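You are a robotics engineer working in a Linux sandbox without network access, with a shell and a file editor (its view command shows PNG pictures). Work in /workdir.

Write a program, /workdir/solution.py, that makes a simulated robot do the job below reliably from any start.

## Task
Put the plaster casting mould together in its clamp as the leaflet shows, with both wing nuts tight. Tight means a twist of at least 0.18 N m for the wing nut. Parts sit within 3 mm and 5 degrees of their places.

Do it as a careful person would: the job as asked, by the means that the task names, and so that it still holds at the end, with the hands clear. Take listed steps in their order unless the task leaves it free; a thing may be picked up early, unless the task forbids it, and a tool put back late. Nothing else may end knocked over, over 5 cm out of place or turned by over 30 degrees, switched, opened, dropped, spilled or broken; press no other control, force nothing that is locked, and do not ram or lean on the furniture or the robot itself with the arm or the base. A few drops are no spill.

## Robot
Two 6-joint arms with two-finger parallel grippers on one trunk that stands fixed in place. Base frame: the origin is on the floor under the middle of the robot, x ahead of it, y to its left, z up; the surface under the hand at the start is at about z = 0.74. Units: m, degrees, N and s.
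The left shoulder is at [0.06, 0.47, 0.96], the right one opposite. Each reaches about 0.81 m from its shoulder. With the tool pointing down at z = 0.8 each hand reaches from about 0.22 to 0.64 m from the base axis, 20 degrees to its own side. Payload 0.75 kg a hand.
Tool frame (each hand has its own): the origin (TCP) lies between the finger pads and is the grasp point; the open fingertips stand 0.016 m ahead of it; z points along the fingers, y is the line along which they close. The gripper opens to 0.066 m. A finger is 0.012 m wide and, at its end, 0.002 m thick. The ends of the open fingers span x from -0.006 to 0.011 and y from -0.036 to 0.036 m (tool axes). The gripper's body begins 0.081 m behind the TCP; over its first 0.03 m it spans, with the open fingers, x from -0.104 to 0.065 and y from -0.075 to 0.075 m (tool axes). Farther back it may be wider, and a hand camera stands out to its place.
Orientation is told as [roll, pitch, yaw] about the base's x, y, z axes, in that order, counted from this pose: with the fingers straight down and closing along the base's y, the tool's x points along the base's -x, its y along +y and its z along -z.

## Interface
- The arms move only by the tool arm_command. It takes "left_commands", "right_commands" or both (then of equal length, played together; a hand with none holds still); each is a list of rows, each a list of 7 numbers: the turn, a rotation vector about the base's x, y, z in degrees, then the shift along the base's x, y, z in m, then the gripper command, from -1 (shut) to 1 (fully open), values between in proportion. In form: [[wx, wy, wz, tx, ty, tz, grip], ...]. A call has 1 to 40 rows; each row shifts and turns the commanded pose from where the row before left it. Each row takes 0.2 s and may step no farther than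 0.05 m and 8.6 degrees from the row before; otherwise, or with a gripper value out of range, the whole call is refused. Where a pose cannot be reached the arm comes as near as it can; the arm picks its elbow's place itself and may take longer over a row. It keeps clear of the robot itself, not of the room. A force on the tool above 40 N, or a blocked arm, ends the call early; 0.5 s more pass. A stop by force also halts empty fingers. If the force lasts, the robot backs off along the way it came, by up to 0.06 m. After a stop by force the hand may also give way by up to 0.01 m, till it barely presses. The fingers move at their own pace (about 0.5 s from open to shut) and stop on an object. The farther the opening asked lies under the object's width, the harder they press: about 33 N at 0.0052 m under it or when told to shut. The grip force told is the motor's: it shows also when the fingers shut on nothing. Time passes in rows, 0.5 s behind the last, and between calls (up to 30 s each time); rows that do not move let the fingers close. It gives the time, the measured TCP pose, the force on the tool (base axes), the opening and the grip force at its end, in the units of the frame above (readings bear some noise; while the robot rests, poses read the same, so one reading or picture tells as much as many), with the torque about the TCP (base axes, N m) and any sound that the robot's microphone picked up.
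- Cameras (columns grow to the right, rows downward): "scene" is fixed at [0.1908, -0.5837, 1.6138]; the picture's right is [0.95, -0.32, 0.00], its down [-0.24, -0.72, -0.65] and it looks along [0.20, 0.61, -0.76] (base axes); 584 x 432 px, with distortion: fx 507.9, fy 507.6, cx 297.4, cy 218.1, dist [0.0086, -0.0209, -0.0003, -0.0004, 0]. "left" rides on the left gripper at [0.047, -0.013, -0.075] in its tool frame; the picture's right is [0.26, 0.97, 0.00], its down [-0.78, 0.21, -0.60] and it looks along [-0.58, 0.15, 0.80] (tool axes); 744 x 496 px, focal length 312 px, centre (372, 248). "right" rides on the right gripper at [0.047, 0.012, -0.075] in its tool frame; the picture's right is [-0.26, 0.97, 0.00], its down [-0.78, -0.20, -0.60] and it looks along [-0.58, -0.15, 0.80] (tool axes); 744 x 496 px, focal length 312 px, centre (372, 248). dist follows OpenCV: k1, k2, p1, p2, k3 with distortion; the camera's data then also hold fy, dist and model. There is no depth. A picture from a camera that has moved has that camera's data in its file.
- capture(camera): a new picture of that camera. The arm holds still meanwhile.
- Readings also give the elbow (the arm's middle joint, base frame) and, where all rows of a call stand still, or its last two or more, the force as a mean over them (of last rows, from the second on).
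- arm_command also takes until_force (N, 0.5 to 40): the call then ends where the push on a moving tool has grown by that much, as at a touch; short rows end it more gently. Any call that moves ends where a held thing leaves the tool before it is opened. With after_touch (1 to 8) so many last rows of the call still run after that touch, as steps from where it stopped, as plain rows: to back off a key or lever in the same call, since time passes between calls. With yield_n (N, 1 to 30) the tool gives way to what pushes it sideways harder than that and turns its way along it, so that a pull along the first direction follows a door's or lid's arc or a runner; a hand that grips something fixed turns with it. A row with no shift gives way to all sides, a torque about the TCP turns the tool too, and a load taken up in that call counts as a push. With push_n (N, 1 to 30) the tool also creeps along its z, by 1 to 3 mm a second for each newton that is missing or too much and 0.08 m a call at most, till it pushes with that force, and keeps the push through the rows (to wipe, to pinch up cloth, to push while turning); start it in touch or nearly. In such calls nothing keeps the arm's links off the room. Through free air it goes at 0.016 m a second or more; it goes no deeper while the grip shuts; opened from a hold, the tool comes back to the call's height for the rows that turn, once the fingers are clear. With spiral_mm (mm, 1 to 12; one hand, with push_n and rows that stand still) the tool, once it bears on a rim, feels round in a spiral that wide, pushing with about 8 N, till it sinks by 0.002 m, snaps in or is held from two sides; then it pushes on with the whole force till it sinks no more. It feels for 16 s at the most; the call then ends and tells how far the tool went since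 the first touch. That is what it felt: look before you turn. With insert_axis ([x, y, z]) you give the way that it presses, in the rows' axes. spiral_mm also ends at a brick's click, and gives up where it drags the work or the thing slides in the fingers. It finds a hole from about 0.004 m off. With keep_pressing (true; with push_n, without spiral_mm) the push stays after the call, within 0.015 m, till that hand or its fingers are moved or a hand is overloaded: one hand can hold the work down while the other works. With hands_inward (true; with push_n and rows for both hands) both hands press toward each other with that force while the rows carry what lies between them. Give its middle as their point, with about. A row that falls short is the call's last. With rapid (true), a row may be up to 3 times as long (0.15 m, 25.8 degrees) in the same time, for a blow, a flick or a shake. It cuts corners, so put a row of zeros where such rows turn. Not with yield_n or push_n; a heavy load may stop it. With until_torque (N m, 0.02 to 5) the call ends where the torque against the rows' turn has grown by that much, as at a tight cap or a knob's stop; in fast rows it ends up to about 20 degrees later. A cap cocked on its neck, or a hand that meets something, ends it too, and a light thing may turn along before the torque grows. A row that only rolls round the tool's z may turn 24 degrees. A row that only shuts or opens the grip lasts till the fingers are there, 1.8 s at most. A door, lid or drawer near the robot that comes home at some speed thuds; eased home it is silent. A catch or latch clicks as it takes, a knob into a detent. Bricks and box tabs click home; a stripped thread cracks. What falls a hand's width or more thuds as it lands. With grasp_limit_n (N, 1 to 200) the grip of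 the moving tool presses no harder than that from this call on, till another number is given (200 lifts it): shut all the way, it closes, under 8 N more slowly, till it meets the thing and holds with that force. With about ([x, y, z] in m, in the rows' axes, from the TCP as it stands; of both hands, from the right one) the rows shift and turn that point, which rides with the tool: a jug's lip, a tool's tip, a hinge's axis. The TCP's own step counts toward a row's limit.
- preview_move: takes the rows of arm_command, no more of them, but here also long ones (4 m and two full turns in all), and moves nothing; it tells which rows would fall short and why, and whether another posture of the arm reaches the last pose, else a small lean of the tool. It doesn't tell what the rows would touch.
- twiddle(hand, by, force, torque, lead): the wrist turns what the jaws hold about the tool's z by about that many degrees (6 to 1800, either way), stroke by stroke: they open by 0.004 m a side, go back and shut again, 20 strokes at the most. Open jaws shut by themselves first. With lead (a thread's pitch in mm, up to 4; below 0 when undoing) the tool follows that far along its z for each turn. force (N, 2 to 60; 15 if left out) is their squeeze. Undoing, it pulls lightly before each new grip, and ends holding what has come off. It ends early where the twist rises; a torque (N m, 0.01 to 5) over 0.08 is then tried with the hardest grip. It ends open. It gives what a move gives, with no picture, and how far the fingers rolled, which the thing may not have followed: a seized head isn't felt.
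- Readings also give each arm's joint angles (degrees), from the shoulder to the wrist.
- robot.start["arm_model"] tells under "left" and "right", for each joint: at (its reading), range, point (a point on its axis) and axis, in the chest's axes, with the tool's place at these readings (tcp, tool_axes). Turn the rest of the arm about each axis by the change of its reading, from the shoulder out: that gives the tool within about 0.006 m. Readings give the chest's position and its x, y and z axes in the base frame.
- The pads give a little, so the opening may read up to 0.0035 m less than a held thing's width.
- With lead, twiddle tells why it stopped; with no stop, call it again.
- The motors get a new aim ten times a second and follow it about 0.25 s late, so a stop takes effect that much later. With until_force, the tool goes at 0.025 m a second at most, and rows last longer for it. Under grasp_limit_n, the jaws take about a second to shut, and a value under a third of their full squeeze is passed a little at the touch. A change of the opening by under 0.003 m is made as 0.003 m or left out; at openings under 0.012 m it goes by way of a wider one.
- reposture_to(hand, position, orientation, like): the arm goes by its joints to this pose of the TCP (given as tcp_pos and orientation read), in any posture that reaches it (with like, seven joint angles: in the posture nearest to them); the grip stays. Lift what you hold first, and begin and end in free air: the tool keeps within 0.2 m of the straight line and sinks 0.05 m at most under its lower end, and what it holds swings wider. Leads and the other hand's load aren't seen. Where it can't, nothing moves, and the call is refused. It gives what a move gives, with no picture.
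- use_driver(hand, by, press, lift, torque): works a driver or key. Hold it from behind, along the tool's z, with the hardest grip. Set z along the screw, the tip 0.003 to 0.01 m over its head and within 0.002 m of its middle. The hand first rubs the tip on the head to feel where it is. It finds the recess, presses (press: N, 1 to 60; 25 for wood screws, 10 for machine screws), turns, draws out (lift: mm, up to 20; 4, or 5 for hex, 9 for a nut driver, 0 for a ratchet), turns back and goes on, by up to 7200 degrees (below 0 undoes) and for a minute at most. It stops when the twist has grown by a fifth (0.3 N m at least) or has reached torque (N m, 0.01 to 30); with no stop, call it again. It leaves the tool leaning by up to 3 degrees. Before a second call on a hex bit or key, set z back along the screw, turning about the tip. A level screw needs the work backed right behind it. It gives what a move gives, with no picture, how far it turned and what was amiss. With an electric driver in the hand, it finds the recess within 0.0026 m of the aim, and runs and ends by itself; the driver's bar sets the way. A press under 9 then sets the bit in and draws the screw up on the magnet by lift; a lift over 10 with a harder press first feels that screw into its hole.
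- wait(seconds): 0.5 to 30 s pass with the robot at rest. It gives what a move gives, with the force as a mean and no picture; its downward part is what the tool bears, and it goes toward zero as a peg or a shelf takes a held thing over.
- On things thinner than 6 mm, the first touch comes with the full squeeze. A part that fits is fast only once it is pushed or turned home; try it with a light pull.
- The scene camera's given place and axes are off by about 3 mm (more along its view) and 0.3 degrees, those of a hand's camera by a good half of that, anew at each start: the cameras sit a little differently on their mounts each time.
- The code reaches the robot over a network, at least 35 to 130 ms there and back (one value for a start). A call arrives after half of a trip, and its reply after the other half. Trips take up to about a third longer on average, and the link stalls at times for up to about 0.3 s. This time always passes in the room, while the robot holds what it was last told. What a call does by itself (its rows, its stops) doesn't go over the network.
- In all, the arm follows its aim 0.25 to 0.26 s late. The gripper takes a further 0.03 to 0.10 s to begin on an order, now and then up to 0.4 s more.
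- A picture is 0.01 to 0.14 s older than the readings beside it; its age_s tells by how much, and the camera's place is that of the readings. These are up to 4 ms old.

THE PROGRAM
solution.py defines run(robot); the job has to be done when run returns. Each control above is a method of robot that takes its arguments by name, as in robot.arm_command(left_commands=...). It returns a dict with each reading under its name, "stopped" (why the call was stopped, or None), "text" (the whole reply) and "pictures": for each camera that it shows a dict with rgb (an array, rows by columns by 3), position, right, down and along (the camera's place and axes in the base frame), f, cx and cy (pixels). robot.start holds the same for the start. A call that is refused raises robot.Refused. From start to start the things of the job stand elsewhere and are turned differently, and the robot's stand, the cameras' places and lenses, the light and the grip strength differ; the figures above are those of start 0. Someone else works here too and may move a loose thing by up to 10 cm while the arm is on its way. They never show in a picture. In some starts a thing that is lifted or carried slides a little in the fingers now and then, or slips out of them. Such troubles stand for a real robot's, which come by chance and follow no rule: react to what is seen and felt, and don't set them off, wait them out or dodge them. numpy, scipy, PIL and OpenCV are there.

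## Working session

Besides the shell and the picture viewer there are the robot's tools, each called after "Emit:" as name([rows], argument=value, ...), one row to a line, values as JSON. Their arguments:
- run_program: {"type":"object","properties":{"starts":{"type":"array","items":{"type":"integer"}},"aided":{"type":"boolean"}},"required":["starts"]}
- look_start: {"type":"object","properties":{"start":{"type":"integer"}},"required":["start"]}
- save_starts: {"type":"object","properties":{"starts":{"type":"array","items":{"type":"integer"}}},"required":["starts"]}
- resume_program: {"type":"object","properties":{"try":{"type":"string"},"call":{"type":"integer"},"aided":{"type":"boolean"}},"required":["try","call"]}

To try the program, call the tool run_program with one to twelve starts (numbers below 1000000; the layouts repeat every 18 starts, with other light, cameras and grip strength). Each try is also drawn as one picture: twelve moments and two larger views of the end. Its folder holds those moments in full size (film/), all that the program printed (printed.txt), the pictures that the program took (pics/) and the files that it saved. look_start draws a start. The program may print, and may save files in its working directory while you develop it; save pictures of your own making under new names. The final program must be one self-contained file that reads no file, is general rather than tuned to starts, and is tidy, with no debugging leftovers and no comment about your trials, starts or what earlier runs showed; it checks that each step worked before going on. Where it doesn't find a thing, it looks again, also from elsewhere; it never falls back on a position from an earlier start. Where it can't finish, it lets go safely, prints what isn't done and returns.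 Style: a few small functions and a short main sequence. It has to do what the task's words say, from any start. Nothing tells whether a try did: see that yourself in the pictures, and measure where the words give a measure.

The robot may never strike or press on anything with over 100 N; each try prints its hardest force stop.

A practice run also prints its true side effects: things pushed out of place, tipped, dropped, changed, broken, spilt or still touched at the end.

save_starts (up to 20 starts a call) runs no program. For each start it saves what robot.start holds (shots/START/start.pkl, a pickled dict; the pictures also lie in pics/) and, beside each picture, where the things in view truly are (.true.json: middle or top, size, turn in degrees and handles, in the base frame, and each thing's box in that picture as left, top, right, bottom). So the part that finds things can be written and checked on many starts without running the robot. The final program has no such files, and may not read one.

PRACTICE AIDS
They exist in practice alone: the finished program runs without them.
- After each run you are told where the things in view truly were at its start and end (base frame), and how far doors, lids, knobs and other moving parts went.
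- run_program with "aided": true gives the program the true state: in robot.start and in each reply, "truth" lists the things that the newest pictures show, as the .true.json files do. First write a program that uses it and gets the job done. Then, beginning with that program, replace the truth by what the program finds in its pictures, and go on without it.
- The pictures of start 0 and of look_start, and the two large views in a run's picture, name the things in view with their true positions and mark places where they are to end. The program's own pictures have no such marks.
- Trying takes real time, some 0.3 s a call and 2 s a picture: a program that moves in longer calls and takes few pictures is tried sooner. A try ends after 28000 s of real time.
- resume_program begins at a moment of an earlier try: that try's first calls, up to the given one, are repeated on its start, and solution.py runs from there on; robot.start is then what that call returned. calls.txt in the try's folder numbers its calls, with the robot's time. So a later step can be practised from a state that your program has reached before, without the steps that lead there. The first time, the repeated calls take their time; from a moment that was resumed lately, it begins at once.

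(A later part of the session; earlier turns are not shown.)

```bash
cd /workdir; cat src/p1_shapes.py src/p2_vision.py
```

```text
"""Put the casting mould together in its clamp and tighten both wing nuts.

Models of the parts are fitted to the edges in the pictures. The same fit calibrates the arms,
so every pick and every placing is steered by what the hand's camera has just seen.
Lengths are in mm and angles in degrees; heights count from the table top.
"""
from collections import namedtuple
from functools import lru_cache
from itertools import islice, product

import cv2
import numpy as np
from numpy.linalg import inv, norm
from scipy.spatial.transform import Rotation

TABLE_HEIGHT = 740
TABLE, PLASTER, PINE, TEAK, STEEL, SHADE, BLACK, ROOM = range(8)


class Trouble(Exception):
    """A step that could not be done."""


# ---------------------------------------------------------------- poses

def unit(v):
    return v / np.maximum(norm(v, axis=-1, keepdims=True), 1e-12)


def shift(x=0.0, y=0.0, z=0.0):
    T = np.eye(4)
    T[:3, 3] = x, y, z
    return T


def twist(v):
    """The pose for a shift and a rotation vector."""
    T = shift(*v[:3])
    T[:3, :3] = cv2.Rodrigues(np.radians(v[3:]))[0]
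    return T


def untwist(T):
    return np.r_[T[:3, 3], Rotation.from_matrix(T[:3, :3]).as_rotvec(degrees=True)]


def turn(axis, angle):
    return twist(np.eye(6)[3 + "xyz".index(axis)] * angle)


def carry(T, points):
    return points @ T[:3, :3].T + T[:3, 3]


def lever(points):
    """How points move under a small twist about the origin."""
    swing = np.radians(np.cross(np.eye(3), points[..., None, :])).swapaxes(-1, -2)
    return np.concatenate([np.broadcast_to(np.eye(3), swing.shape), swing], -1)


def adjoint(T):
    """Takes a small twist in the frame T to one about the origin."""
    R = T[:3, :3]
    return np.block([[R, -lever(T[:3, 3])[:, 3:] @ R], [np.zeros((3, 3)), R]])


DOWN = turn("y", 180)


# ---------------------------------------------------------------- shapes

class Block:
    """A convex solid between two polygons, less its holes."""

    def __init__(self, low, high, stuff=None, holes=()):
        self.low, self.high = low, high = np.array(low, float), np.array(high, float)
        self.stuff, self.holes = stuff, holes
        caps = [np.cross(p, np.roll(p, -1, 0)).sum(0) for p in (low, high)]
        normals = unit(np.vstack([np.cross(np.roll(low, -1, 0) - low, high - low), *caps]))
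        on = np.vstack([low, low[0], high[0]])
        self.normals = normals * np.sign(((on - (low + high).mean(0) / 2) * normals).sum(1))[:, None]
        self.offsets = (self.normals * on).sum(1)

    def gap(self, points):
        """Roughly how far points lie outside the solid."""
        outside = (points @ self.normals.T - self.offsets).max(-1)
        return np.max([outside] + [-hole.gap(points) for hole in self.holes], 0)

    def span(self, origin, rays, grow=0.0):
        """Where rays enter and leave the solid, and the normals there."""
        slope = rays @ self.normals.T
        slope[np.abs(slope) < 1e-9] = 1e-9
        t = (self.offsets + grow - self.normals @ origin) / slope
        enter, leave = np.where(slope < 0, t, -1e4), np.where(slope > 0, t, 1e4)
        return enter.max(1), leave.min(1), self.normals[enter.argmax(1)], self.normals[leave.argmin(1)]

    def edges(self, step):
        """Rows of point, direction and, on a curved wall, the normals on either side."""
        k = len(self.low)
        pair = np.c_[self.normals[:k], np.roll(self.normals[:k], 1, 0)]
        curved = (pair[:, :3] * pair[:, 3:]).sum(1, keepdims=True) > 0.9
        start = np.vstack([self.low, self.high, self.low])
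        along = np.vstack([np.roll(self.low, -1, 0), np.roll(self.high, -1, 0), self.high]) - start
        counts = np.maximum(1, np.round(norm(along, axis=1) / step)).astype(int)
        i = np.repeat(np.arange(3 * k), counts)
        share = np.concatenate([(np.arange(n) + 0.5) / n for n in counts])[:, None]
        return np.c_[start[i] + share * along[i], unit(along)[i], np.vstack([0 * pair, 0 * pair, pair * curved])[i]]


class Shape:
    """Blocks, with points along their edges. A block of no material only marks room to keep out of."""

    def __init__(self, *blocks, step=3.0):
        self.blocks, self.step = blocks, step
        rows = [(b, np.vstack([c.edges(step) for c in (b, *b.holes)])) for b in blocks if b.stuff is not None]
        self.edges = np.vstack([e[b.gap(e[:, :3]) < 0.03] for b, e in rows])
        self.points = self.edges[:, :3]
        self.centre = (self.points.min(0) + self.points.max(0)) / 2
        self.radius = norm(self.points - self.centre, axis=1).max() + step
        (x0, y0, z0), (x1, y1, _) = self.points.min(0), self.points.max(0)
        self.sole = np.array(rect(x0, x1, y0, y1, z0))

    def gap(self, points):
        points = points[norm(points - self.centre, axis=1) < self.radius + 30]
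        return min(block.gap(points).min(initial=30) for block in self.blocks)


def clearance(shape, T, other, other_T):
    """Roughly the least distance between two shapes, up to 30 mm."""
    if norm(carry(T, shape.centre) - carry(other_T, other.centre)) > shape.radius + other.radius + 30:
        return 30
    between = inv(T) @ other_T
    return min(shape.gap(carry(between, other.points)), other.gap(carry(inv(between), shape.points)))


def rect(x0, x1, y0, y1, z):
    return [[x1, y0, z], [x1, y1, z], [x0, y1, z], [x0, y0, z]]


def box(x0, x1, y0, y1, z0, z1, stuff=BLACK, holes=()):
    return Block(rect(x0, x1, y0, y1, z0), rect(x0, x1, y0, y1, z1), stuff, holes)


def square(a, b, z0, z1, stuff=None, holes=()):
    return Block(rect(-a, a, -a, a, z0), rect(-b, b, -b, b, z1), stuff, holes)


def cone(r0, r1, z0, z1, stuff=None, holes=(), x=0, y=0, n=32):
    a = np.arange(n) * 2 * np.pi / n
    low, high = (np.c_[x + r * np.cos(a), y + r * np.sin(a), np.full(n, z)] for r, z in ((r0, z0), (r1, z1)))
    return Block(low, high, stuff, holes)


BOARD_TOP, FOOT_FLOOR, SIDE_HEIGHT, COLLAR_RECESS, COLLAR_HEIGHT, BAR_HEIGHT = 17.2, 12, 70, 7, 22, 12
ROD_Y, ROD_TOP = 85, 145
WING = np.array([(9.8, 1), (14.4, 5.4), (19.6, 11.5), (19.4, 16.3), (18.5, 18.4), (15.8, 20.3), (10.8, 18.6), (7.1, 10.7)])
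SHAPES = {
    "clamp": Shape(
        box(-77.8, 77.8, -115, 115, 0, BOARD_TOP, PINE),
        square(67.6, 67.6, BOARD_TOP, 23.3, TEAK, [square(57, 57, BOARD_TOP, 21.4), square(57, 58.9, 21.4, 23.3)]),
        *[cone(3.6, 3.6, 26, ROD_TOP - 0.4, STEEL, y=y, n=24) for y in (ROD_Y, -ROD_Y)],
        *[cone(6.8, 6.8, BOARD_TOP, 26, STEEL, y=y, n=6) for y in (ROD_Y, -ROD_Y)], step=4),
    "leaflet": Shape(
        Block(rect(0, 2, -210, 210, 0), rect(148, 150, -210, 210, 257), PLASTER),
        Block(rect(0, 200, -210, 210, 0), rect(148, 200, -210, 210, 257)), step=10),
    "foot": Shape(
        square(56, 56, 0, 19, PLASTER, [square(45.5, 45.5, FOOT_FLOOR, 17), square(45.5, 47.5, 17, 19)]),
        cone(21, 21, FOOT_FLOOR, 27, PLASTER), cone(21, 19, 27, 29, PLASTER)),
    "side": Shape(Block(
        [(45, 45, 0), (-45, 45, 0), (-15.6, 15.6, 0), (15.6, 15.6, 0)],
        [(45, 45, SIDE_HEIGHT), (-45, 45, SIDE_HEIGHT), (-21.9, 21.9, SIDE_HEIGHT), (21.9, 21.9, SIDE_HEIGHT)],
        PLASTER, [cone(22, 31, 0, SIDE_HEIGHT)])),
    "collar": Shape(square(56, 56, 0, COLLAR_HEIGHT, PLASTER, [
        square(47.5, 45.5, 0, 2), square(45.5, 45.5, 2, COLLAR_RECESS), cone(30, 33.6, COLLAR_RECESS, COLLAR_HEIGHT)])),
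    "bar": Shape(box(-25, 25, -103, 103, 0, BAR_HEIGHT, TEAK, [
        cone(15, 15, 0, BAR_HEIGHT), *[cone(5, 5, 0, BAR_HEIGHT, y=y, n=16) for y in (ROD_Y, -ROD_Y)]])),
    "nut": Shape(
        cone(9.6, 7.6, 0, 10.6, SHADE, [cone(4.4, 4.4, 0, 10.6, n=16)], n=24),
        *[Block(*(np.c_[np.full(len(WING), x), s * WING[:, 0], WING[:, 1]] for x in (-1.8, 1.8)), SHADE)
          for s in (1, -1)], step=2),
}
TABLE_TOP = Shape(box(-500, 1500, -1500, 1500, -50, 0, TABLE), step=1000), np.eye(4)
FOREARM_SHAPE = Shape(box(0, 190, -22, 22, -15, 15), box(190, 320, -38, 38, -22, 22), step=8)
FINGER = [(16.4, -1.6, 8.3, 0.2, 1.7), (-30, -17.7, 17.6, 4.5, 22), (-75, -29, 26.6, 8.7, 27)]


@lru_cache(None)
def fingers(width):
    """Both fingers in the tool's frame, from the tips back."""
    outlines = [[rect(x0, x1, s * (width / 2 + inner), s * (width / 2 + outer), z)
                 for z, x0, x1, inner, outer in FINGER] for s in (1, -1)]
    return Shape(*[Block(a, b, BLACK) for finger in outlines for a, b in zip(finger, finger[1:])])


@lru_cache(None)
def gripper(width, hand):
    """The fingers with the gripper's body, its cameras and the wrist."""
    camera = -12 if hand == "left" else 12
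    return Shape(*fingers(width).blocks, box(-30, 25, -76, 76, -105, -75), box(-104, -35, -22, 22, -128, -82),
                 box(25, 62, camera - 11, camera + 11, -100, -66), cone(33, 33, -215, -105, n=8), step=6)


# ---------------------------------------------------------------- what is known, and how well

STATES = 120
FIRM = np.zeros(6)


def flat(spread, angle):
    """The doubt about a thing that stands on the table."""
    return np.array([spread, spread, 0, 0, 0, angle])


def loose(spread, angle):
    return np.repeat([spread, angle], 3)


class Belief:
    """One Gaussian over the errors of all frames."""

    def __init__(self):
        self.mean, self.cov, self.used = np.zeros(STATES), np.zeros((STATES, STATES)), 0

    def claim(self):
        self.used += 6
        return slice(self.used - 6, self.used)

    def restart(self, i, doubt):
        self.mean[i] = self.cov[i] = self.cov[:, i] = 0
        self.cov[i, i] = np.diag(np.square(doubt))


class Frame:
    """An uncertain pose, relative to a parent frame or to the table."""

    def __init__(self, belief):
        self.belief, self.i, self.anchor, self.parent = belief, belief.claim(), None, None

    def put(self, pose, doubt, parent=None):
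        self.anchor, self.parent = pose, parent
        self.belief.restart(self.i, doubt)
        return self

    def drift(self, doubt):
        self.belief.cov[self.i, self.i] += np.diag(np.square(doubt))

    def local(self):
        return self.anchor @ twist(self.belief.mean[self.i])

    def pose(self):
        return self.parent.pose() @ self.local() if self.parent else self.local()

    def sway(self):
        """The frame's twist for a change of each state."""
        sway = self.parent.sway() if self.parent else np.zeros((6, STATES))
        sway[:, self.i] += adjoint(self.pose())
        return sway


class Thing(Frame):
    def __init__(self, belief, kind):
        super().__init__(belief)
        self.kind, self.shape = kind, SHAPES.get(kind)
        self.lost, self.score, self.seat = True, None, None

    def middle(self):
        return carry(self.pose(), self.shape.centre)


# ---------------------------------------------------------------- pictures

def ramp(x, middle, width):
    return np.clip((x - middle) / width + 0.5, 0, 1)


def classify(rgb):
    """For each pixel, how much it looks like each material; the table sets the white balance."""
    log = np.log(cv2.GaussianBlur(rgb, (0, 0), 0.6) + 8)
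    red, blue, light = log[..., 0] - log[..., 1], log[..., 2] - log[..., 1], log[..., 1]
    table = (red + blue < -0.14) & (red < -0.04) & (light > 3.9)
    usual = [np.median(c[table]) for c in (red, blue, light)] if table.mean() > 0.01 else (-0.14, -0.12, 5.0)
    red, blue, light = red - usual[0], blue - usual[1], light - usual[2]
    lit, green = ramp(light, -0.95, 0.4), 1 - ramp(red, 0.07, 0.07)
    wood, teak = ramp(red - blue, 0.26, 0.16) * ramp(red, 0.12, 0.08), ramp(red + 0.35 * blue, 0.33, 0.1)
    grey = (1 - wood) * (1 - green)
    steel = (1 - wood) * np.maximum((1 - green) * ramp(light, -0.3, 0.3), ramp(light, 0.3, 0.2))
    shade = 1 - ramp(light, -0.3, 0.3)
    return np.dstack([green * lit, grey * ramp(light, -0.5, 0.4), wood * (1 - teak) * lit,
                      wood * teak * ramp(light, -1.6, 0.4), steel, shade, (1 - lit) * (1 - wood),
                      np.full_like(lit, 0.5)]).astype(np.float32)


def camera_pose(picture):
    u, _, v = np.linalg.svd(np.array([picture["right"], picture["down"], picture["along"]]).T)
    T = shift(*(1000 * np.array(picture["position"]) - [0, 0, TABLE_HEIGHT]))
    T[:3, :3] = u @ v
    return T


def sample(image, pixels):
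    pixels = pixels.astype(np.float32)
    return cv2.remap(image, pixels[..., 0], pixels[..., 1], cv2.INTER_LINEAR, borderMode=cv2.BORDER_REPLICATE)


def cast(bodies, origin, rays):
    """What each ray meets first: its distance, normal, material and body."""
    n = len(rays)
    depth = -origin[2] / np.minimum(rays[:, 2], -0.05)
    normal, who = np.tile([0.0, 0.0, 1.0], (n, 1)), np.full(n, -1)
    stuff = np.where(np.abs(origin[0] + rays[:, 0] * depth - 600) < 380, TABLE, ROOM)
    for k, (shape, T) in enumerate(bodies):
        start, local = carry(inv(T), origin), rays @ T[:3, :3]
        near = np.flatnonzero(norm(np.cross(shape.centre - start, local), axis=1) < shape.radius)
        for block in (b for b in shape.blocks if len(near) and b.stuff is not None):
            enter, leave, facing, _ = block.span(start, local[near])
            hit = (0 < enter) & (enter < np.minimum(leave, depth[near]))
            i, enter, leave, facing = near[hit], enter[hit], leave[hit], facing[hit]
            spans = [hole.span(start, local[i], 0.02) for hole in block.holes]
            for into, out, _, wall in spans + spans[-2::-1]:
                through = (into <= enter) & (enter < out)
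                enter[through], facing[through] = out[through], -wall[through]
            hit = enter < np.minimum(leave, depth[i])
            i = i[hit]
            depth[i], normal[i], stuff[i], who[i] = enter[hit], facing[hit] @ T[:3, :3].T, block.stuff, k
    stuff[(stuff == SHADE) & (normal[:, 2] > 0.7)] = STEEL
    return depth, normal, stuff, who


class View:
    """A picture with its camera and the things that may show in it."""

    def __init__(self, picture, camera, things):
        self.camera, self.things = camera, things
        self.rgb = picture["rgb"].astype(np.float32)
        self.stuff = classify(self.rgb)
        self.blurred = lru_cache(None)(lambda blur: cv2.GaussianBlur(self.stuff, (0, 0), blur / 2.5))
        self.size = np.array(self.rgb.shape[1::-1])
        self.focal = np.array([picture["f"], picture.get("fy", picture["f"])])
        self.centre, self.dist = np.array([picture["cx"], picture["cy"]]), picture.get("dist", np.zeros(5))

    def known(self):
        return [thing for thing in self.things if thing.anchor is not None]

    def bodies(self):
        return [(thing.shape, thing.pose()) for thing in self.known()]

    def project(self, points):
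        local = carry(inv(self.camera.pose()), points)
        xy = local[..., :2] / np.maximum(local[..., 2:], 1)
        r2 = np.minimum((xy * xy).sum(-1, keepdims=True), 1.5)
        return self.centre + self.focal * xy * (1 + self.dist[0] * r2 + self.dist[1] * r2 * r2)

    def rays(self, pixels):
        return unit(np.c_[(pixels - self.centre) / self.focal, np.ones(len(pixels))]) @ self.camera.pose()[:3, :3].T

    def contains(self, pixels):
        return ((pixels > 3) & (pixels < self.size - 4)).all(-1)

    def at(self, pixels):
        x, y = np.moveaxis(np.clip(pixels.round().astype(int), 0, self.size - 1), -1, 0)
        return y, x


class Outline:
    """The edges of a thing that a view should show, with the materials on either side."""

    def __init__(self, view, thing, most=400):
        T, eye = thing.pose(), view.camera.pose()[:3, 3]
        edges = thing.shape.edges
        local = edges[:, :3] - carry(inv(T), eye)
        edges = edges[(edges[:, 6:9] * local).sum(1) * (edges[:, 9:] * local).sum(1) <= 0]
        edges = edges[view.contains(view.project(carry(T, edges[:, :3])))]
        stride = 1 + len(edges) // (3 * most)
        edges = edges[::stride]
        points, along = carry(T, edges[:, :3]), edges[:, 3:6] @ T[:3, :3].T
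        distance, rays = norm(points - eye, axis=1), unit(points - eye)
        across, pixel = unit(np.cross(along, rays)), 1 / view.focal[0]
        beside = unit(rays + np.stack([-across, across]) * pixel)
        met = cast(view.bodies(), eye, beside.reshape(-1, 3))
        depth, normal, stuff, who = (m.reshape(2, len(points), *m.shape[1:]) for m in met)
        off = ((eye + beside * depth[..., None] - points) * normal).sum(-1)
        slack, curved = 2 + 6 * pixel * distance, edges[:, 6:].any(1)
        on = (np.abs(off) < 0.1 + (0.3 + 3 * curved) * pixel * distance) & (np.abs(depth - distance) < slack * (1 + 2 * curved))
        crease = on.all(0) & (((normal[1] - normal[0]) * across).sum(1) < 0)
        step = ((normal[0] * normal[1]).sum(1) < 0.85) | (np.abs(depth[0] - depth[1]) > 2 + slack)
        shows = ((on & (who == view.known().index(thing))).any(0) & (on | (depth > distance)).all(0)
                 & ((stuff[0] != stuff[1]) | (step & ~crease & (stuff[0] != BLACK))))
        self.view, self.thing, self.points, self.sides = view, thing, points[shows], stuff[:, shows]
        self.lengths = stride * thing.shape.step * norm(np.cross(along, rays), axis=1)[shows]
        self.rise = (normal[1, :, 2] - normal[0, :, 2])[shows]
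        self.pixels = view.project(self.points)
        self.motion = np.stack([view.project(self.points + e / 100) - self.pixels for e in np.eye(3)], -1) * 100
        tangent, outward = (np.einsum("nij,nj->ni", self.motion, v[shows]) for v in (along, across))
        self.normals = unit(outward - unit(tangent) * (unit(tangent) * outward).sum(1, keepdims=True))
        self.contour = (self.sides[0] != self.sides[1]) & (self.sides != ROOM).all(0)

    def jacobian(self):
        return self.motion @ lever(self.points) @ (self.thing.sway() - self.view.camera.sway())

    def match(self, reach):
        """How far along its normal each edge really lies, and how sure that is."""
        if not len(self.points):
            return np.zeros(0), np.zeros(0)
        t = np.arange(-2 * int(2.5 * reach + 4), 2 * int(2.5 * reach + 4) + 1) / 2
        line = self.pixels[:, None] + self.normals[:, None] * t[:, None]
        tangent = (self.normals[:, ::-1] * [1, -1])[:, None]
        colour = sum(sample(self.view.rgb, line + s * tangent) for s in (-1.2, 0, 1.2)) / 3
        change = np.roll(colour, -2, 1) - np.roll(colour, 2, 1)
        strength, stuff, k = norm(change, axis=2) / 1.73, sample(self.view.stuff, line), np.arange(len(line))
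        sure = strength ** 2 / (strength ** 2 + 64) * (strength + 30) / (strength + 60)
        for side, roll in zip(self.sides, (4, -4)):
            black = stuff[..., BLACK] * ~np.isin(side, (BLACK, SHADE))[:, None]
            sure *= np.roll((0.05 + stuff[k, :, side]) * (1 - 0.9 * black), roll, 1)
        shaded = (self.sides[0] == self.sides[1]) & (np.abs(self.rise) > 0.5)
        shaded_wrongly = shaded[:, None] & (change.sum(2) * self.rise[:, None] < 0)
        peak = (strength >= np.roll(strength, 1, 1)) & (strength > np.roll(strength, -1, 1)) & (np.abs(t) < t[-1] - 2)
        sure *= peak * np.where(shaded_wrongly, 0.1, 1)
        j = (sure * np.exp(-0.5 * (t / reach) ** 2)).argmax(1).clip(1, len(t) - 2)
        a, b, c = (strength[k, j + d] for d in (-1, 0, 1))
        return t[j] + np.clip(0.25 * (a - c) / np.minimum(a - 2 * b + c, -1e-6), -0.5, 0.5), sure[k, j]

    def contrast(self, moves, blur):
        """For each trial move of the pixels, how well the contour parts the right materials."""
        stuff = self.view.blurred(blur)
        (a, b), normals = self.sides[:, self.contour], self.normals[self.contour]
        pixels = (self.pixels + moves)[:, self.contour]
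        before, behind = self.view.at(pixels - blur * normals), self.view.at(pixels + blur * normals)
        right, wrong = (stuff[(*before, i)] * stuff[(*behind, j)] for i, j in ((a, b), (b, a)))
        return (right - wrong).sum(1) / (len(a) + 10)


def lock_on(view, thing, cov):
    """Move the states, within the doubt cov, till the thing's contour lies on its picture."""
    random, belief = np.random.default_rng(0), thing.belief
    values, vectors = np.linalg.eigh(cov)
    root = vectors * np.sqrt(np.maximum(values, 0))
    for _ in range(8):
        outline = Outline(view, thing, 100)
        if outline.contour.sum() < 10:
            return
        jacobian = outline.jacobian()
        spread = np.sqrt(np.square(np.einsum("ni,nij->nj", outline.normals, jacobian) @ root).sum(1).mean())
        if spread < 1.5:
            return
        trials = random.normal(size=(1000, STATES)) @ root.T
        moves = (trials @ jacobian.reshape(-1, STATES).T).reshape(len(trials), -1, 2)
        best = np.argsort(-outline.contrast(moves, int(np.clip(spread / 2, 1, 12))))[:10]
        belief.mean += trials[best].mean(0)
        root = root * 0.55


def refine(view, thing, mean, cov, reaches=(4, 3, 2, 1.5, 1.2)):
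    """Fit the states to the thing's edges and to what was believed before; gives the doubt that is left."""
    for reach in reaches:
        outline = Outline(view, thing)
        offset, sure = outline.match(reach)
        weight = sure * (sure > 0.1) / (1 + (offset / (0.6 * reach)) ** 2) ** 2
        weight *= 4 / max(1, weight.sum() / 50)
        slope = np.einsum("ni,nij->nj", outline.normals, outline.jacobian())
        left = np.linalg.solve(np.eye(STATES) + cov @ slope.T @ (slope * weight[:, None]), cov)
        thing.belief.mean = mean + left @ slope.T @ (weight * (offset + slope @ (thing.belief.mean - mean)))
    return (left + left.T) / 2


def agreement(view, thing, share=0.25):
    """From 0 to 1, how well the picture bears out a thing's pose; None if under that share of it shows."""
    outline = Outline(view, thing)
    beside = [view.stuff[(*view.at(outline.pixels + s * outline.normals), BLACK)] for s in (-3, 3)]
    counts = outline.contour & (np.minimum(*beside) < 0.5)
    if counts.sum() < 15 or outline.lengths[counts].sum() < share * 4 * thing.shape.radius:
        return None
    offset, sure = outline.match(1.5)
    tolerance = 1 + 0.5 * view.focal[0] / norm(thing.middle() - view.camera.pose()[:3, 3])
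    edges = (ramp(sure, 0.15, 0.2) * (np.abs(offset) < tolerance))[counts].mean()
    pixels = np.random.default_rng(0).uniform(outline.pixels.min(0), outline.pixels.max(0), (800, 2))
    _, _, expected, who = cast(view.bodies(), view.camera.pose()[:3, 3], view.rays(pixels))
    inside = (who == view.known().index(thing)) & (expected != SHADE) & (expected != STEEL)
    bare = view.stuff[(*view.at(pixels[inside]), TABLE)].sum() / (inside.sum() + 20)
    return edges * max(0, 1 - 3 * max(0, bare - 0.04))


TRUSTED = 0.5


def measure(view, thing):
    """Learn from a thing's edges, unless they disagree with the picture; gives the agreement."""
    belief = thing.belief
    if agreement(view, thing, share=0.1) is None:
        return None
    mean = belief.mean.copy()
    lock_on(view, thing, belief.cov)
    left = refine(view, thing, mean, belief.cov)
    score = agreement(view, thing)
    if (score or 0) >= TRUSTED:
        belief.cov = left
    else:
        belief.mean = mean
    return score


def measure_from(view, thing, poses, doubt):
    """Measure a thing from the one of several poses, in its parent's frame, that leads to the best agreement."""
    belief, tried = thing.belief, []
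    mean, cov = belief.mean, belief.cov
    for T in poses:
        belief.mean, belief.cov = mean.copy(), cov.copy()
        tried.append((measure(view, thing.put(T, doubt, thing.parent)), T, belief.mean, belief.cov))
    thing.score, thing.anchor, belief.mean, belief.cov = max(tried, key=lambda t: max(t[0] or 0, TRUSTED - 0.01))


WORK_AREA = np.array([(220, -700), (820, 750)])
SYMMETRY = {"clamp": 180, "leaflet": 360, "foot": 90, "side": 360, "collar": 90, "bar": 180, "nut": 180}


def unexplained(view, shape):
    """Spots on the table where a shape's material shows and no known thing does, with their areas."""
    eye, shows = view.camera.pose()[:3, 3], view.stuff[..., shape.blocks[0].stuff] > 0.5
    if shape is SHAPES["nut"]:
        _, blobs, stats, _ = cv2.connectedComponentsWithStats(shows.astype(np.uint8))
        shows &= stats[blobs, cv2.CC_STAT_AREA] < (50 * view.focal[0] / eye[2]) ** 2
    pixels = 2 * np.argwhere(shows[::2, ::2])[:, ::-1]
    rays = view.rays(pixels)
    distance = (shape.centre[2] - eye[2]) / np.minimum(rays[:, 2], -0.01)
    spots, areas = eye[:2] + rays[:, :2] * distance[:, None], (2 * distance / view.focal[0]) ** 2
    keep = np.flatnonzero(((spots > WORK_AREA[0]) & (spots < WORK_AREA[1])).all(1))
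    keep = keep[cast(view.bodies(), eye, rays[keep])[3] < 0]
    return spots[keep], areas[keep]


def guesses(view, thing):
    """Likely poses of a thing on the table, the best first."""
    shape, eye = thing.shape, view.camera.pose()[:3, 3]
    cell = np.clip(1.2 * shape.radius, 40, 100)
    spots, areas = unexplained(view, shape)
    cells, index = np.unique(spots // cell, axis=0, return_inverse=True)
    steps = np.linspace(-0.6 * cell, 0.6 * cell, 25)
    grid = np.array([(x, y, 0) for x in steps for y in steps])
    yaws = range(-18, 19, 3) if thing.kind in ("clamp", "leaflet") else range(0, SYMMETRY[thing.kind], 10)
    found = []
    for middle in (cells[np.bincount(index.ravel(), areas, len(cells)) > 0.04 * cell ** 2] + 0.5) * cell:
        blur = int(np.clip(0.06 * cell * view.focal[0] / norm(np.r_[middle, 0] - eye), 1, 12))
        for yaw in yaws:
            T = shift(*middle) @ turn("z", yaw) @ shift(*-shape.centre[:2])
            outline = Outline(view, thing.put(T, FIRM), 60)
            scores = outline.contrast(np.einsum("nij,gj->gni", outline.motion, grid), blur)
            found.append((scores.max(), shift(*grid[scores.argmax()]) @ T))
    thing.anchor, kept = None, []
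    for score, T in sorted(found, key=lambda f: -f[0]):
        if score > 0.2 and sum(norm(carry(T, shape.centre) - carry(K, shape.centre)) < cell / 3 for K in kept) < 3:
            kept.append(T)
    return kept[:24]


def try_pose(view, thing, T):
    """Fit a thing alone, from a guess; gives how well it agrees, and its pose."""
    belief = thing.belief
    thing.put(T, flat(0.1 * thing.shape.radius, 6))
    own = np.zeros((STATES, STATES))
    own[thing.i, thing.i] = belief.cov[thing.i, thing.i]
    mean = belief.mean.copy()
    lock_on(view, thing, own / 4)
    refine(view, thing, mean, own, (3, 2, 1.2))
    score, T = agreement(view, thing, share=0.5) or 0, thing.pose()
    thing.anchor = None
    return score, T


def apart(shape, T, other, other_T):
    return clearance(shape, T, other, other_T) > -3 and norm(carry(T, shape.centre) - carry(other_T, other.centre)) > 18


def search(view, things):
    """Find lost things of one kind on the table; those that stay lost keep the place where they were."""
    if not things:
        return
    first, before = things[0], [(t, None if t.anchor is None else t.pose()) for t in things]
    for thing in things:
        thing.put(None, FIRM)
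    needed = 0.55 if first.kind in ("clamp", "leaflet") else 0.75
    for score, T in sorted((try_pose(view, first, T) for T in guesses(view, first)), key=lambda f: -f[0]):
        if before and score > needed and all(apart(first.shape, T, *body) for body in view.bodies()):
            before.sort(key=lambda b: 150 if b[1] is None else norm((b[1] - T)[:3, 3]))
            thing = before.pop(0)[0].put(T, flat(20, 4))
            thing.lost, thing.score = False, score if first.kind == "leaflet" else measure(view, thing)
    for thing, T in before:
        thing.put(T, flat(6, 4))
```

```bash
cd /workdir; cat src/p3_arm.py src/p4_cell.py
```

```text
# ---------------------------------------------------------------- the arms

SHOULDER = {"left": np.array([60, 470, 220]), "right": np.array([60, -470, 220])}
SIGNS = {"left": np.array([-1, 1, 1, -1, 1, -1]), "right": np.ones(6)}
LINKS = [(0, 0, 0), (0, 0, 0), (60, 0, 300), (300, 0, 0), (0, 0, 0), (0, 0, 0)]
JOINT_AXES = "zyyxyx"
UPPER_ARM, FOREARM, HAND, REACH = np.hypot(60, 300), 300, 199.7, 603
LIMITS = np.array([(-120, -80, 20, -165, 12, -165), (120, 68, 165, 165, 120, 165)])
STOPS = np.array([(-175, -104, 18, -174, 5, -174), (175, 69.8, 177, 174, 125.5, 174)])
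FRICTION = np.array([0.2, 0.6, 0.15, 0, 0, 0])
WIDEST = 66
LEVEL = np.array([1, 1, 0.35])


def links(hand, q):
    """The frames of the six joints and of the tool."""
    frames = [shift(*SHOULDER[hand])]
    for link, axis, angle in zip(LINKS, JOINT_AXES, SIGNS[hand] * q - [0, 0, 90, 0, 0, 0]):
        frames.append(frames[-1] @ shift(*link) @ turn(axis, angle))
    return frames[1:] + [frames[-1] @ turn("y", 90) @ shift(z=HAND)]


def wrist(hand, T):
    return T[..., :3, 3] - HAND * T[..., :3, 2] - SHOULDER[hand]


def joints(hand, T):
    """The joint angles for one tool pose or for many."""
    w = wrist(hand, T)
    d = np.minimum(norm(w, axis=-1), UPPER_ARM + FOREARM - 0.5)
    swing, rise = np.arctan2(w[..., 1], w[..., 0]), np.arctan2(w[..., 2], norm(w[..., :2], axis=-1))
    upper, lower = (np.arccos((a * a + d * d - b * b) / (2 * a * d)) for a, b in ((UPPER_ARM, FOREARM), (FOREARM, UPPER_ARM)))
    shoulder, pitch = np.arctan2(300, 60) - rise - upper, lower - rise
    x = np.stack([np.cos(swing) * np.cos(pitch), np.sin(swing) * np.cos(pitch), -np.sin(pitch)], -1)
    y = np.stack([-np.sin(swing), np.cos(swing), 0 * swing], -1)
    M = np.stack([x, y, np.cross(x, y)], -2) @ T[..., :3, :3]
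    angles = [swing, shoulder, pitch + np.pi / 2 - shoulder, np.arctan2(M[..., 1, 2], -M[..., 2, 2]),
              np.arccos(M[..., 0, 2].clip(-1, 1)), np.arctan2(M[..., 0, 1], -M[..., 0, 0])]
    return SIGNS[hand] * np.degrees(np.stack(angles, -1))


def between(A, B, steps):
    """Poses along the straight way from A to B."""
    return [A @ twist(untwist(inv(A) @ B) * (k + 1) / steps) for k in range(steps)]


class Linkage(Frame):
    """Where the joint readings put the tool; its states are the errors of those readings."""

    def __init__(self, belief, hand):
        super().__init__(belief)
        self.hand, self.q = hand, None
        belief.restart(self.i, np.array([1, 1, 2, 2, 2, 2.5]))

    def frames(self):
        return links(self.hand, self.q + self.belief.mean[self.i])

    def pose(self):
        return self.frames()[-1]

    def sway(self):
        sway = np.zeros((6, STATES))
        columns = [adjoint(T)[:, 3 + "xyz".index(axis)] for T, axis in zip(self.frames(), JOINT_AXES)]
        sway[:, self.i] = np.array(columns).T * SIGNS[self.hand]
        return sway


class Arm:
    """Moves one tool to true poses, making up for friction and for the errors of the readings."""

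    def __init__(self, robot, belief, hand):
        self.robot, self.hand, self.load = robot, hand, None
        self.linkage = Linkage(belief, hand)
        self.tool = Frame(belief).put(np.eye(4), FIRM, self.linkage)
        self.fingers = Thing(belief, "fingers").put(np.eye(4), FIRM, self.tool)
        self.read(robot.start)
        self.mount = inv(links(hand, self.linkage.q)[-1]) @ camera_pose(robot.start["pictures"][hand])
        self.camera = Frame(belief).put(self.mount, loose(1.8, 0.2), self.tool)
        self.command, self.heading, self.opening, self.in_step = self.linkage.q, np.zeros(6), WIDEST, False

    def read(self, reply):
        T = shift(*(1000 * np.array(reply[self.hand + "_tcp_pos"]) - [0, 0, TABLE_HEIGHT]))
        roll, pitch, yaw = reply[self.hand + "_orientation"]
        self.linkage.q = joints(self.hand, T @ turn("z", yaw) @ turn("y", pitch) @ turn("x", roll) @ DOWN)
        self.width, self.reply = 1000 * reply[self.hand + "_gripper_width"], reply
        self.fingers.shape = fingers(round(self.width, 1))

    def aim(self, T):
        """The joint readings at which the tool truly is at T."""
        return joints(self.hand, T @ inv(self.tool.local())) - self.linkage.belief.mean[self.linkage.i]

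    def true(self, q):
        return links(self.hand, q + self.linkage.belief.mean[self.linkage.i])[-1] @ self.tool.local()

    def reaches(self, T):
        q = self.aim(T)
        return (norm(wrist(self.hand, T), axis=-1) <= REACH + 0.5) & ((q > LIMITS[0]) & (q < LIMITS[1])).all(-1)

    def body(self, T, opening):
        """The hand at T and the forearm behind it, as shapes with their poses."""
        return [(gripper(round(opening), self.hand), T), (FOREARM_SHAPE, links(self.hand, joints(self.hand, T))[2])]

    def within_reach(self, T):
        """T, drawn level toward the shoulder as far as needed."""
        w = wrist(self.hand, T)
        excess = max(0, norm(w[:2]) - np.sqrt(max(0, (REACH - 2) ** 2 - w[2] ** 2)))
        return shift(*(-excess * unit(w[:2]))) @ T

    def rows(self, goal, pace):
        """Rows that take the command to the joint angles goal."""
        for count in range(1, 400):
            poses = [links(self.hand, q)[-1] for q in np.linspace(self.command, goal, count + 1)]
            steps = np.array([np.r_[untwist(B @ inv(A))[3:], (B - A)[:3, 3] / 1000] for A, B in zip(poses, poses[1:])])
            roll_only = np.allclose(goal[:5], self.command[:5])
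            if (norm(steps[:, :3], axis=1).max() <= pace * (23 if roll_only else 8.4)
                    and norm(steps[:, 3:], axis=1).max() <= pace * 0.048):
                break
        self.command = goal
        return [[*map(float, step), self.opening * 2 / WIDEST - 1] for step in steps]

    def send(self, rows, **options):
        for k in range(0, len(rows), 40):
            self.read(self.robot.arm_command(**{self.hand + "_commands": rows[k:k + 40]}, **options))
            if self.reply["stopped"] or np.abs(self.command - self.linkage.q).max() > 8 and k + 40 >= len(rows):
                self.command, self.heading, self.in_step = self.linkage.q, np.zeros(6), False
                return False
        return True

    def follow(self, path, pace=0.8):
        """Pass through a list of joint readings; a joint that turns back first takes up its friction."""
        rows, at = [], self.linkage.q
        for q in path:
            heading = np.where(np.abs(q - at) > 0.08, np.sign(q - at), self.heading)
            goal = self.command + q - at + FRICTION * (heading - self.heading)
            rows += self.rows(goal.clip(*STOPS), pace)
            at, self.heading = q, heading
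        return self.send(rows)

    def slide(self, goal, step=12):
        """Go straight to a pose."""
        start = self.tool.pose()
        steps = int(1 + norm((goal - start)[:3, 3]) // step)
        return self.follow([self.aim(T) for T in between(start, goal, steps)])

    def miss(self, goal, points):
        """How far points of the tool are from where goal has them; height counts less."""
        return (carry(goal, points) - carry(self.tool.pose(), points)) * LEVEL

    def correct(self, goal, points):
        """One step toward goal; the wrist does the fine part."""
        step = self.aim(goal) - self.linkage.q
        step[:3] *= np.abs(step[:3]) > (0.25, 0.15, 0.4)
        slope = lever(carry(self.tool.pose(), points)) @ self.linkage.sway()[:, self.linkage.i]
        slope = (slope * LEVEL[:, None]).reshape(-1, 6)
        left, own = self.miss(goal, points).ravel() - slope @ step, slope[:, 3:]
        step[3:] += np.linalg.solve(own.T @ own + 0.2 * len(points) * np.eye(3), own.T @ left).clip(-1.5, 1.5)
        self.follow([self.linkage.q + step * [1, 1, 1, 0.75, 0.75, 0.75]])

    def settle(self, goal, points, tolerance):
        """Go straight to a pose and correct till the points are in place; the tolerance widens as it goes."""
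        self.slide(goal)
        for k in range(12):
            if norm(self.miss(goal, points), axis=1).max() < tolerance * (1 + k / 12):
                return
            self.correct(goal, points)

    def grip(self, opening):
        self.opening = float(opening)
        self.send(self.rows(self.command, 1) * 2)

    def synchronise(self):
        """In free air, make the robot's commanded pose known again after a stop."""
        if not self.in_step:
            self.command, self.heading, self.in_step = self.linkage.q, np.zeros(6), True
            self.read(self.robot.reposture_to(
                hand=self.hand, position=self.reply[self.hand + "_tcp_pos"], orientation=self.reply[self.hand + "_orientation"],
                like=self.reply[self.hand + "_joint angles"]))


# ---------------------------------------------------------------- looking and moving about

KINDS = ["clamp", "leaflet", "foot", "collar", "bar", "side", "side", "side", "side", "nut", "nut"]
PARKED = np.array([65, -20, 105, 0, 95, 0])


class Cell:
    """The robot and everything that it knows of its table."""

    def __init__(self, robot):
        self.robot, self.belief = robot, Belief()
        self.things = [Thing(self.belief, kind) for kind in KINDS]
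        self.clamp, self.margin = self.things[0], 5
        self.arms = [Arm(robot, self.belief, hand) for hand in SHOULDER]
        self.scene = Frame(self.belief).put(camera_pose(robot.start["pictures"]["scene"]), loose(3, 0.3))

    def capture(self, arm):
        if arm is None:
            return View(self.robot.capture(camera="scene")["pictures"]["scene"], self.scene, self.things)
        picture = self.robot.capture(camera=arm.hand)["pictures"][arm.hand]
        arm.linkage.q = joints(arm.hand, camera_pose(picture) @ inv(arm.mount))
        arm.tool.put(np.eye(4), loose(0.7, 0.15), arm.linkage)
        arm.linkage.drift(np.full(6, 0.06))
        return View(picture, arm.camera, self.things + [arm.fingers])

    def look(self, arm=None, seek=()):
        """Take a picture and bring what is known up to date; search it for lost things of the kinds in seek."""
        view = self.capture(arm)
        if arm and not arm.load:
            measure(view, arm.fingers)
        for thing in sorted(view.known(), key=lambda t: arm is None or t is not arm.load):
            if thing.kind in ("leaflet", "fingers"):
                continue
            if thing.parent is None and thing is not self.clamp:
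                thing.drift(flat(1.5, 1.5))
            elif arm and thing is arm.load:
                thing.drift(loose(1.5, 2))
            elif thing.parent is self.clamp:
                thing.drift(loose(0.25, 0.2))
            thing.score = measure(view, thing)
            if thing.score is not None and thing.parent is None and thing is not self.clamp:
                thing.lost = thing.score < TRUSTED
        moved = {t.kind for t in self.things if t.lost and t.score is not None}
        for kind in sorted(moved | set(seek), key=KINDS.index):
            search(view, [t for t in self.things if t.kind == kind and t.lost])
        return view

    def obstacles(self, but=()):
        held = [arm.load for arm in self.arms]
        return [(t.shape, t.pose()) for t in self.things if t.anchor is not None and t not in held and t not in but]

    def room(self, arm, T, obstacles):
        """The least distance of the hand, with what it holds, from the obstacles."""
        moving = arm.body(T, max(arm.width, arm.opening))
        if arm.load:
            moving.append((arm.load.shape, T @ arm.load.local()))
        return min(clearance(*body, *obstacle) for body in moving for obstacle in obstacles + [TABLE_TOP])

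    def way(self, arm, goal, level):
        """Joint readings that lead up to a level, across and down to goal."""
        legs = []
        for T in (arm.tool.pose(), goal):
            rise = max(0, level - T[2, 3])
            legs.append([arm.aim(T)] + [arm.aim(arm.within_reach(shift(z=z) @ T))
                                        for z in np.linspace(0, rise, 2 + int(rise // 25))[1:] if rise])
        a, b = legs[0][-1], legs[1][-1]
        count = 2 + int((np.abs(b - a) / [3.5, 3.5, 5, 7, 7, 7]).max())
        return legs[0][1:] + list(np.linspace(a, b, count))[1:] + legs[1][-2::-1]

    def travel(self, arm, goal, margin=22):
        """Go to a pose by the lowest way that is clear."""
        arm.synchronise()
        obstacles, ends = self.obstacles(), [arm.tool.pose(), goal]
        tight = [self.room(arm, T, obstacles) - 2 for T in ends]

        def spare(q):
            T = arm.true(q)
            needed = min(margin, *(room + 0.12 * norm(untwist(inv(E) @ T)) for room, E in zip(tight, ends)))
            return self.room(arm, T, obstacles) - needed

        for level in (0, 90, 130, 170, 210, 250, 290, 340):
            path = self.way(arm, goal, level)
            if all(spare(q) >= 0 for q in path):
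                break
        if not arm.follow(path, 0.65 if arm.load else 0.9):
            raise Trouble("the arm was stopped on its way")

    def park(self, but=None):
        for arm in self.arms:
            if arm is not but and np.abs(arm.linkage.q - PARKED).max() > 5:
                self.travel(arm, arm.true(PARKED))

    def look_at(self, arm, point, distance, roll=0, tilt=0, seek=()):
        """Look at a point from above, with the point clear of the fingers."""
        self.park(but=arm)
        away = point - SHOULDER[arm.hand]
        aimed = carry(arm.mount, distance * unit(np.array([0, -0.3, 1])))
        for lean in range(tilt, 70, 5):
            T = (shift(*point) @ turn("z", np.degrees(np.arctan2(away[1], away[0]))) @ turn("y", -lean)
                 @ turn("z", roll) @ DOWN @ shift(*-aimed))
            if arm.reaches(T) and self.room(arm, T, self.obstacles()) > 25:
                self.travel(arm, T)
                return self.look(arm, seek)
        return None

    def nearest_arm(self, point):
        return min(self.arms, key=lambda arm: norm(SHOULDER[arm.hand] - point))

    def find(self, things):
        """Look for lost things: with the scene camera, then with the hands all over the table."""
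        kinds = {thing.kind for thing in things}
        spots = [thing.middle() for thing in things if thing.lost and thing.anchor is not None]
        spots += [np.array([x, y, 0]) for y in (-150, -400, 100, 350, 550) for x in (400, 620)]
        if any(thing.lost for thing in things):
            self.park()
            self.look(seek=kinds)
        for spot in spots:
            if any(thing.lost for thing in things):
                self.look_at(self.nearest_arm(spot), spot, 330, seek=kinds)

    def survey(self):
        """Find the clamp, calibrate both arms on it, and find the parts."""
        self.park()
        self.look(seek=KINDS)
        self.find([self.clamp])
        if self.clamp.lost:
            raise Trouble("the clamp was not found")
        for arm in self.arms:
            good = 0
            for distance, roll, tilt in ((380, 0, 0), (320, 50, 0), (300, -50, 20), (350, 90, 0), (330, -20, 10)):
                if good < 3 and self.look_at(arm, self.clamp.pose()[:3, 3], distance, roll, tilt, seek=KINDS):
                    good += (self.clamp.score or 0) >= TRUSTED
        self.find(self.things[2:])
```

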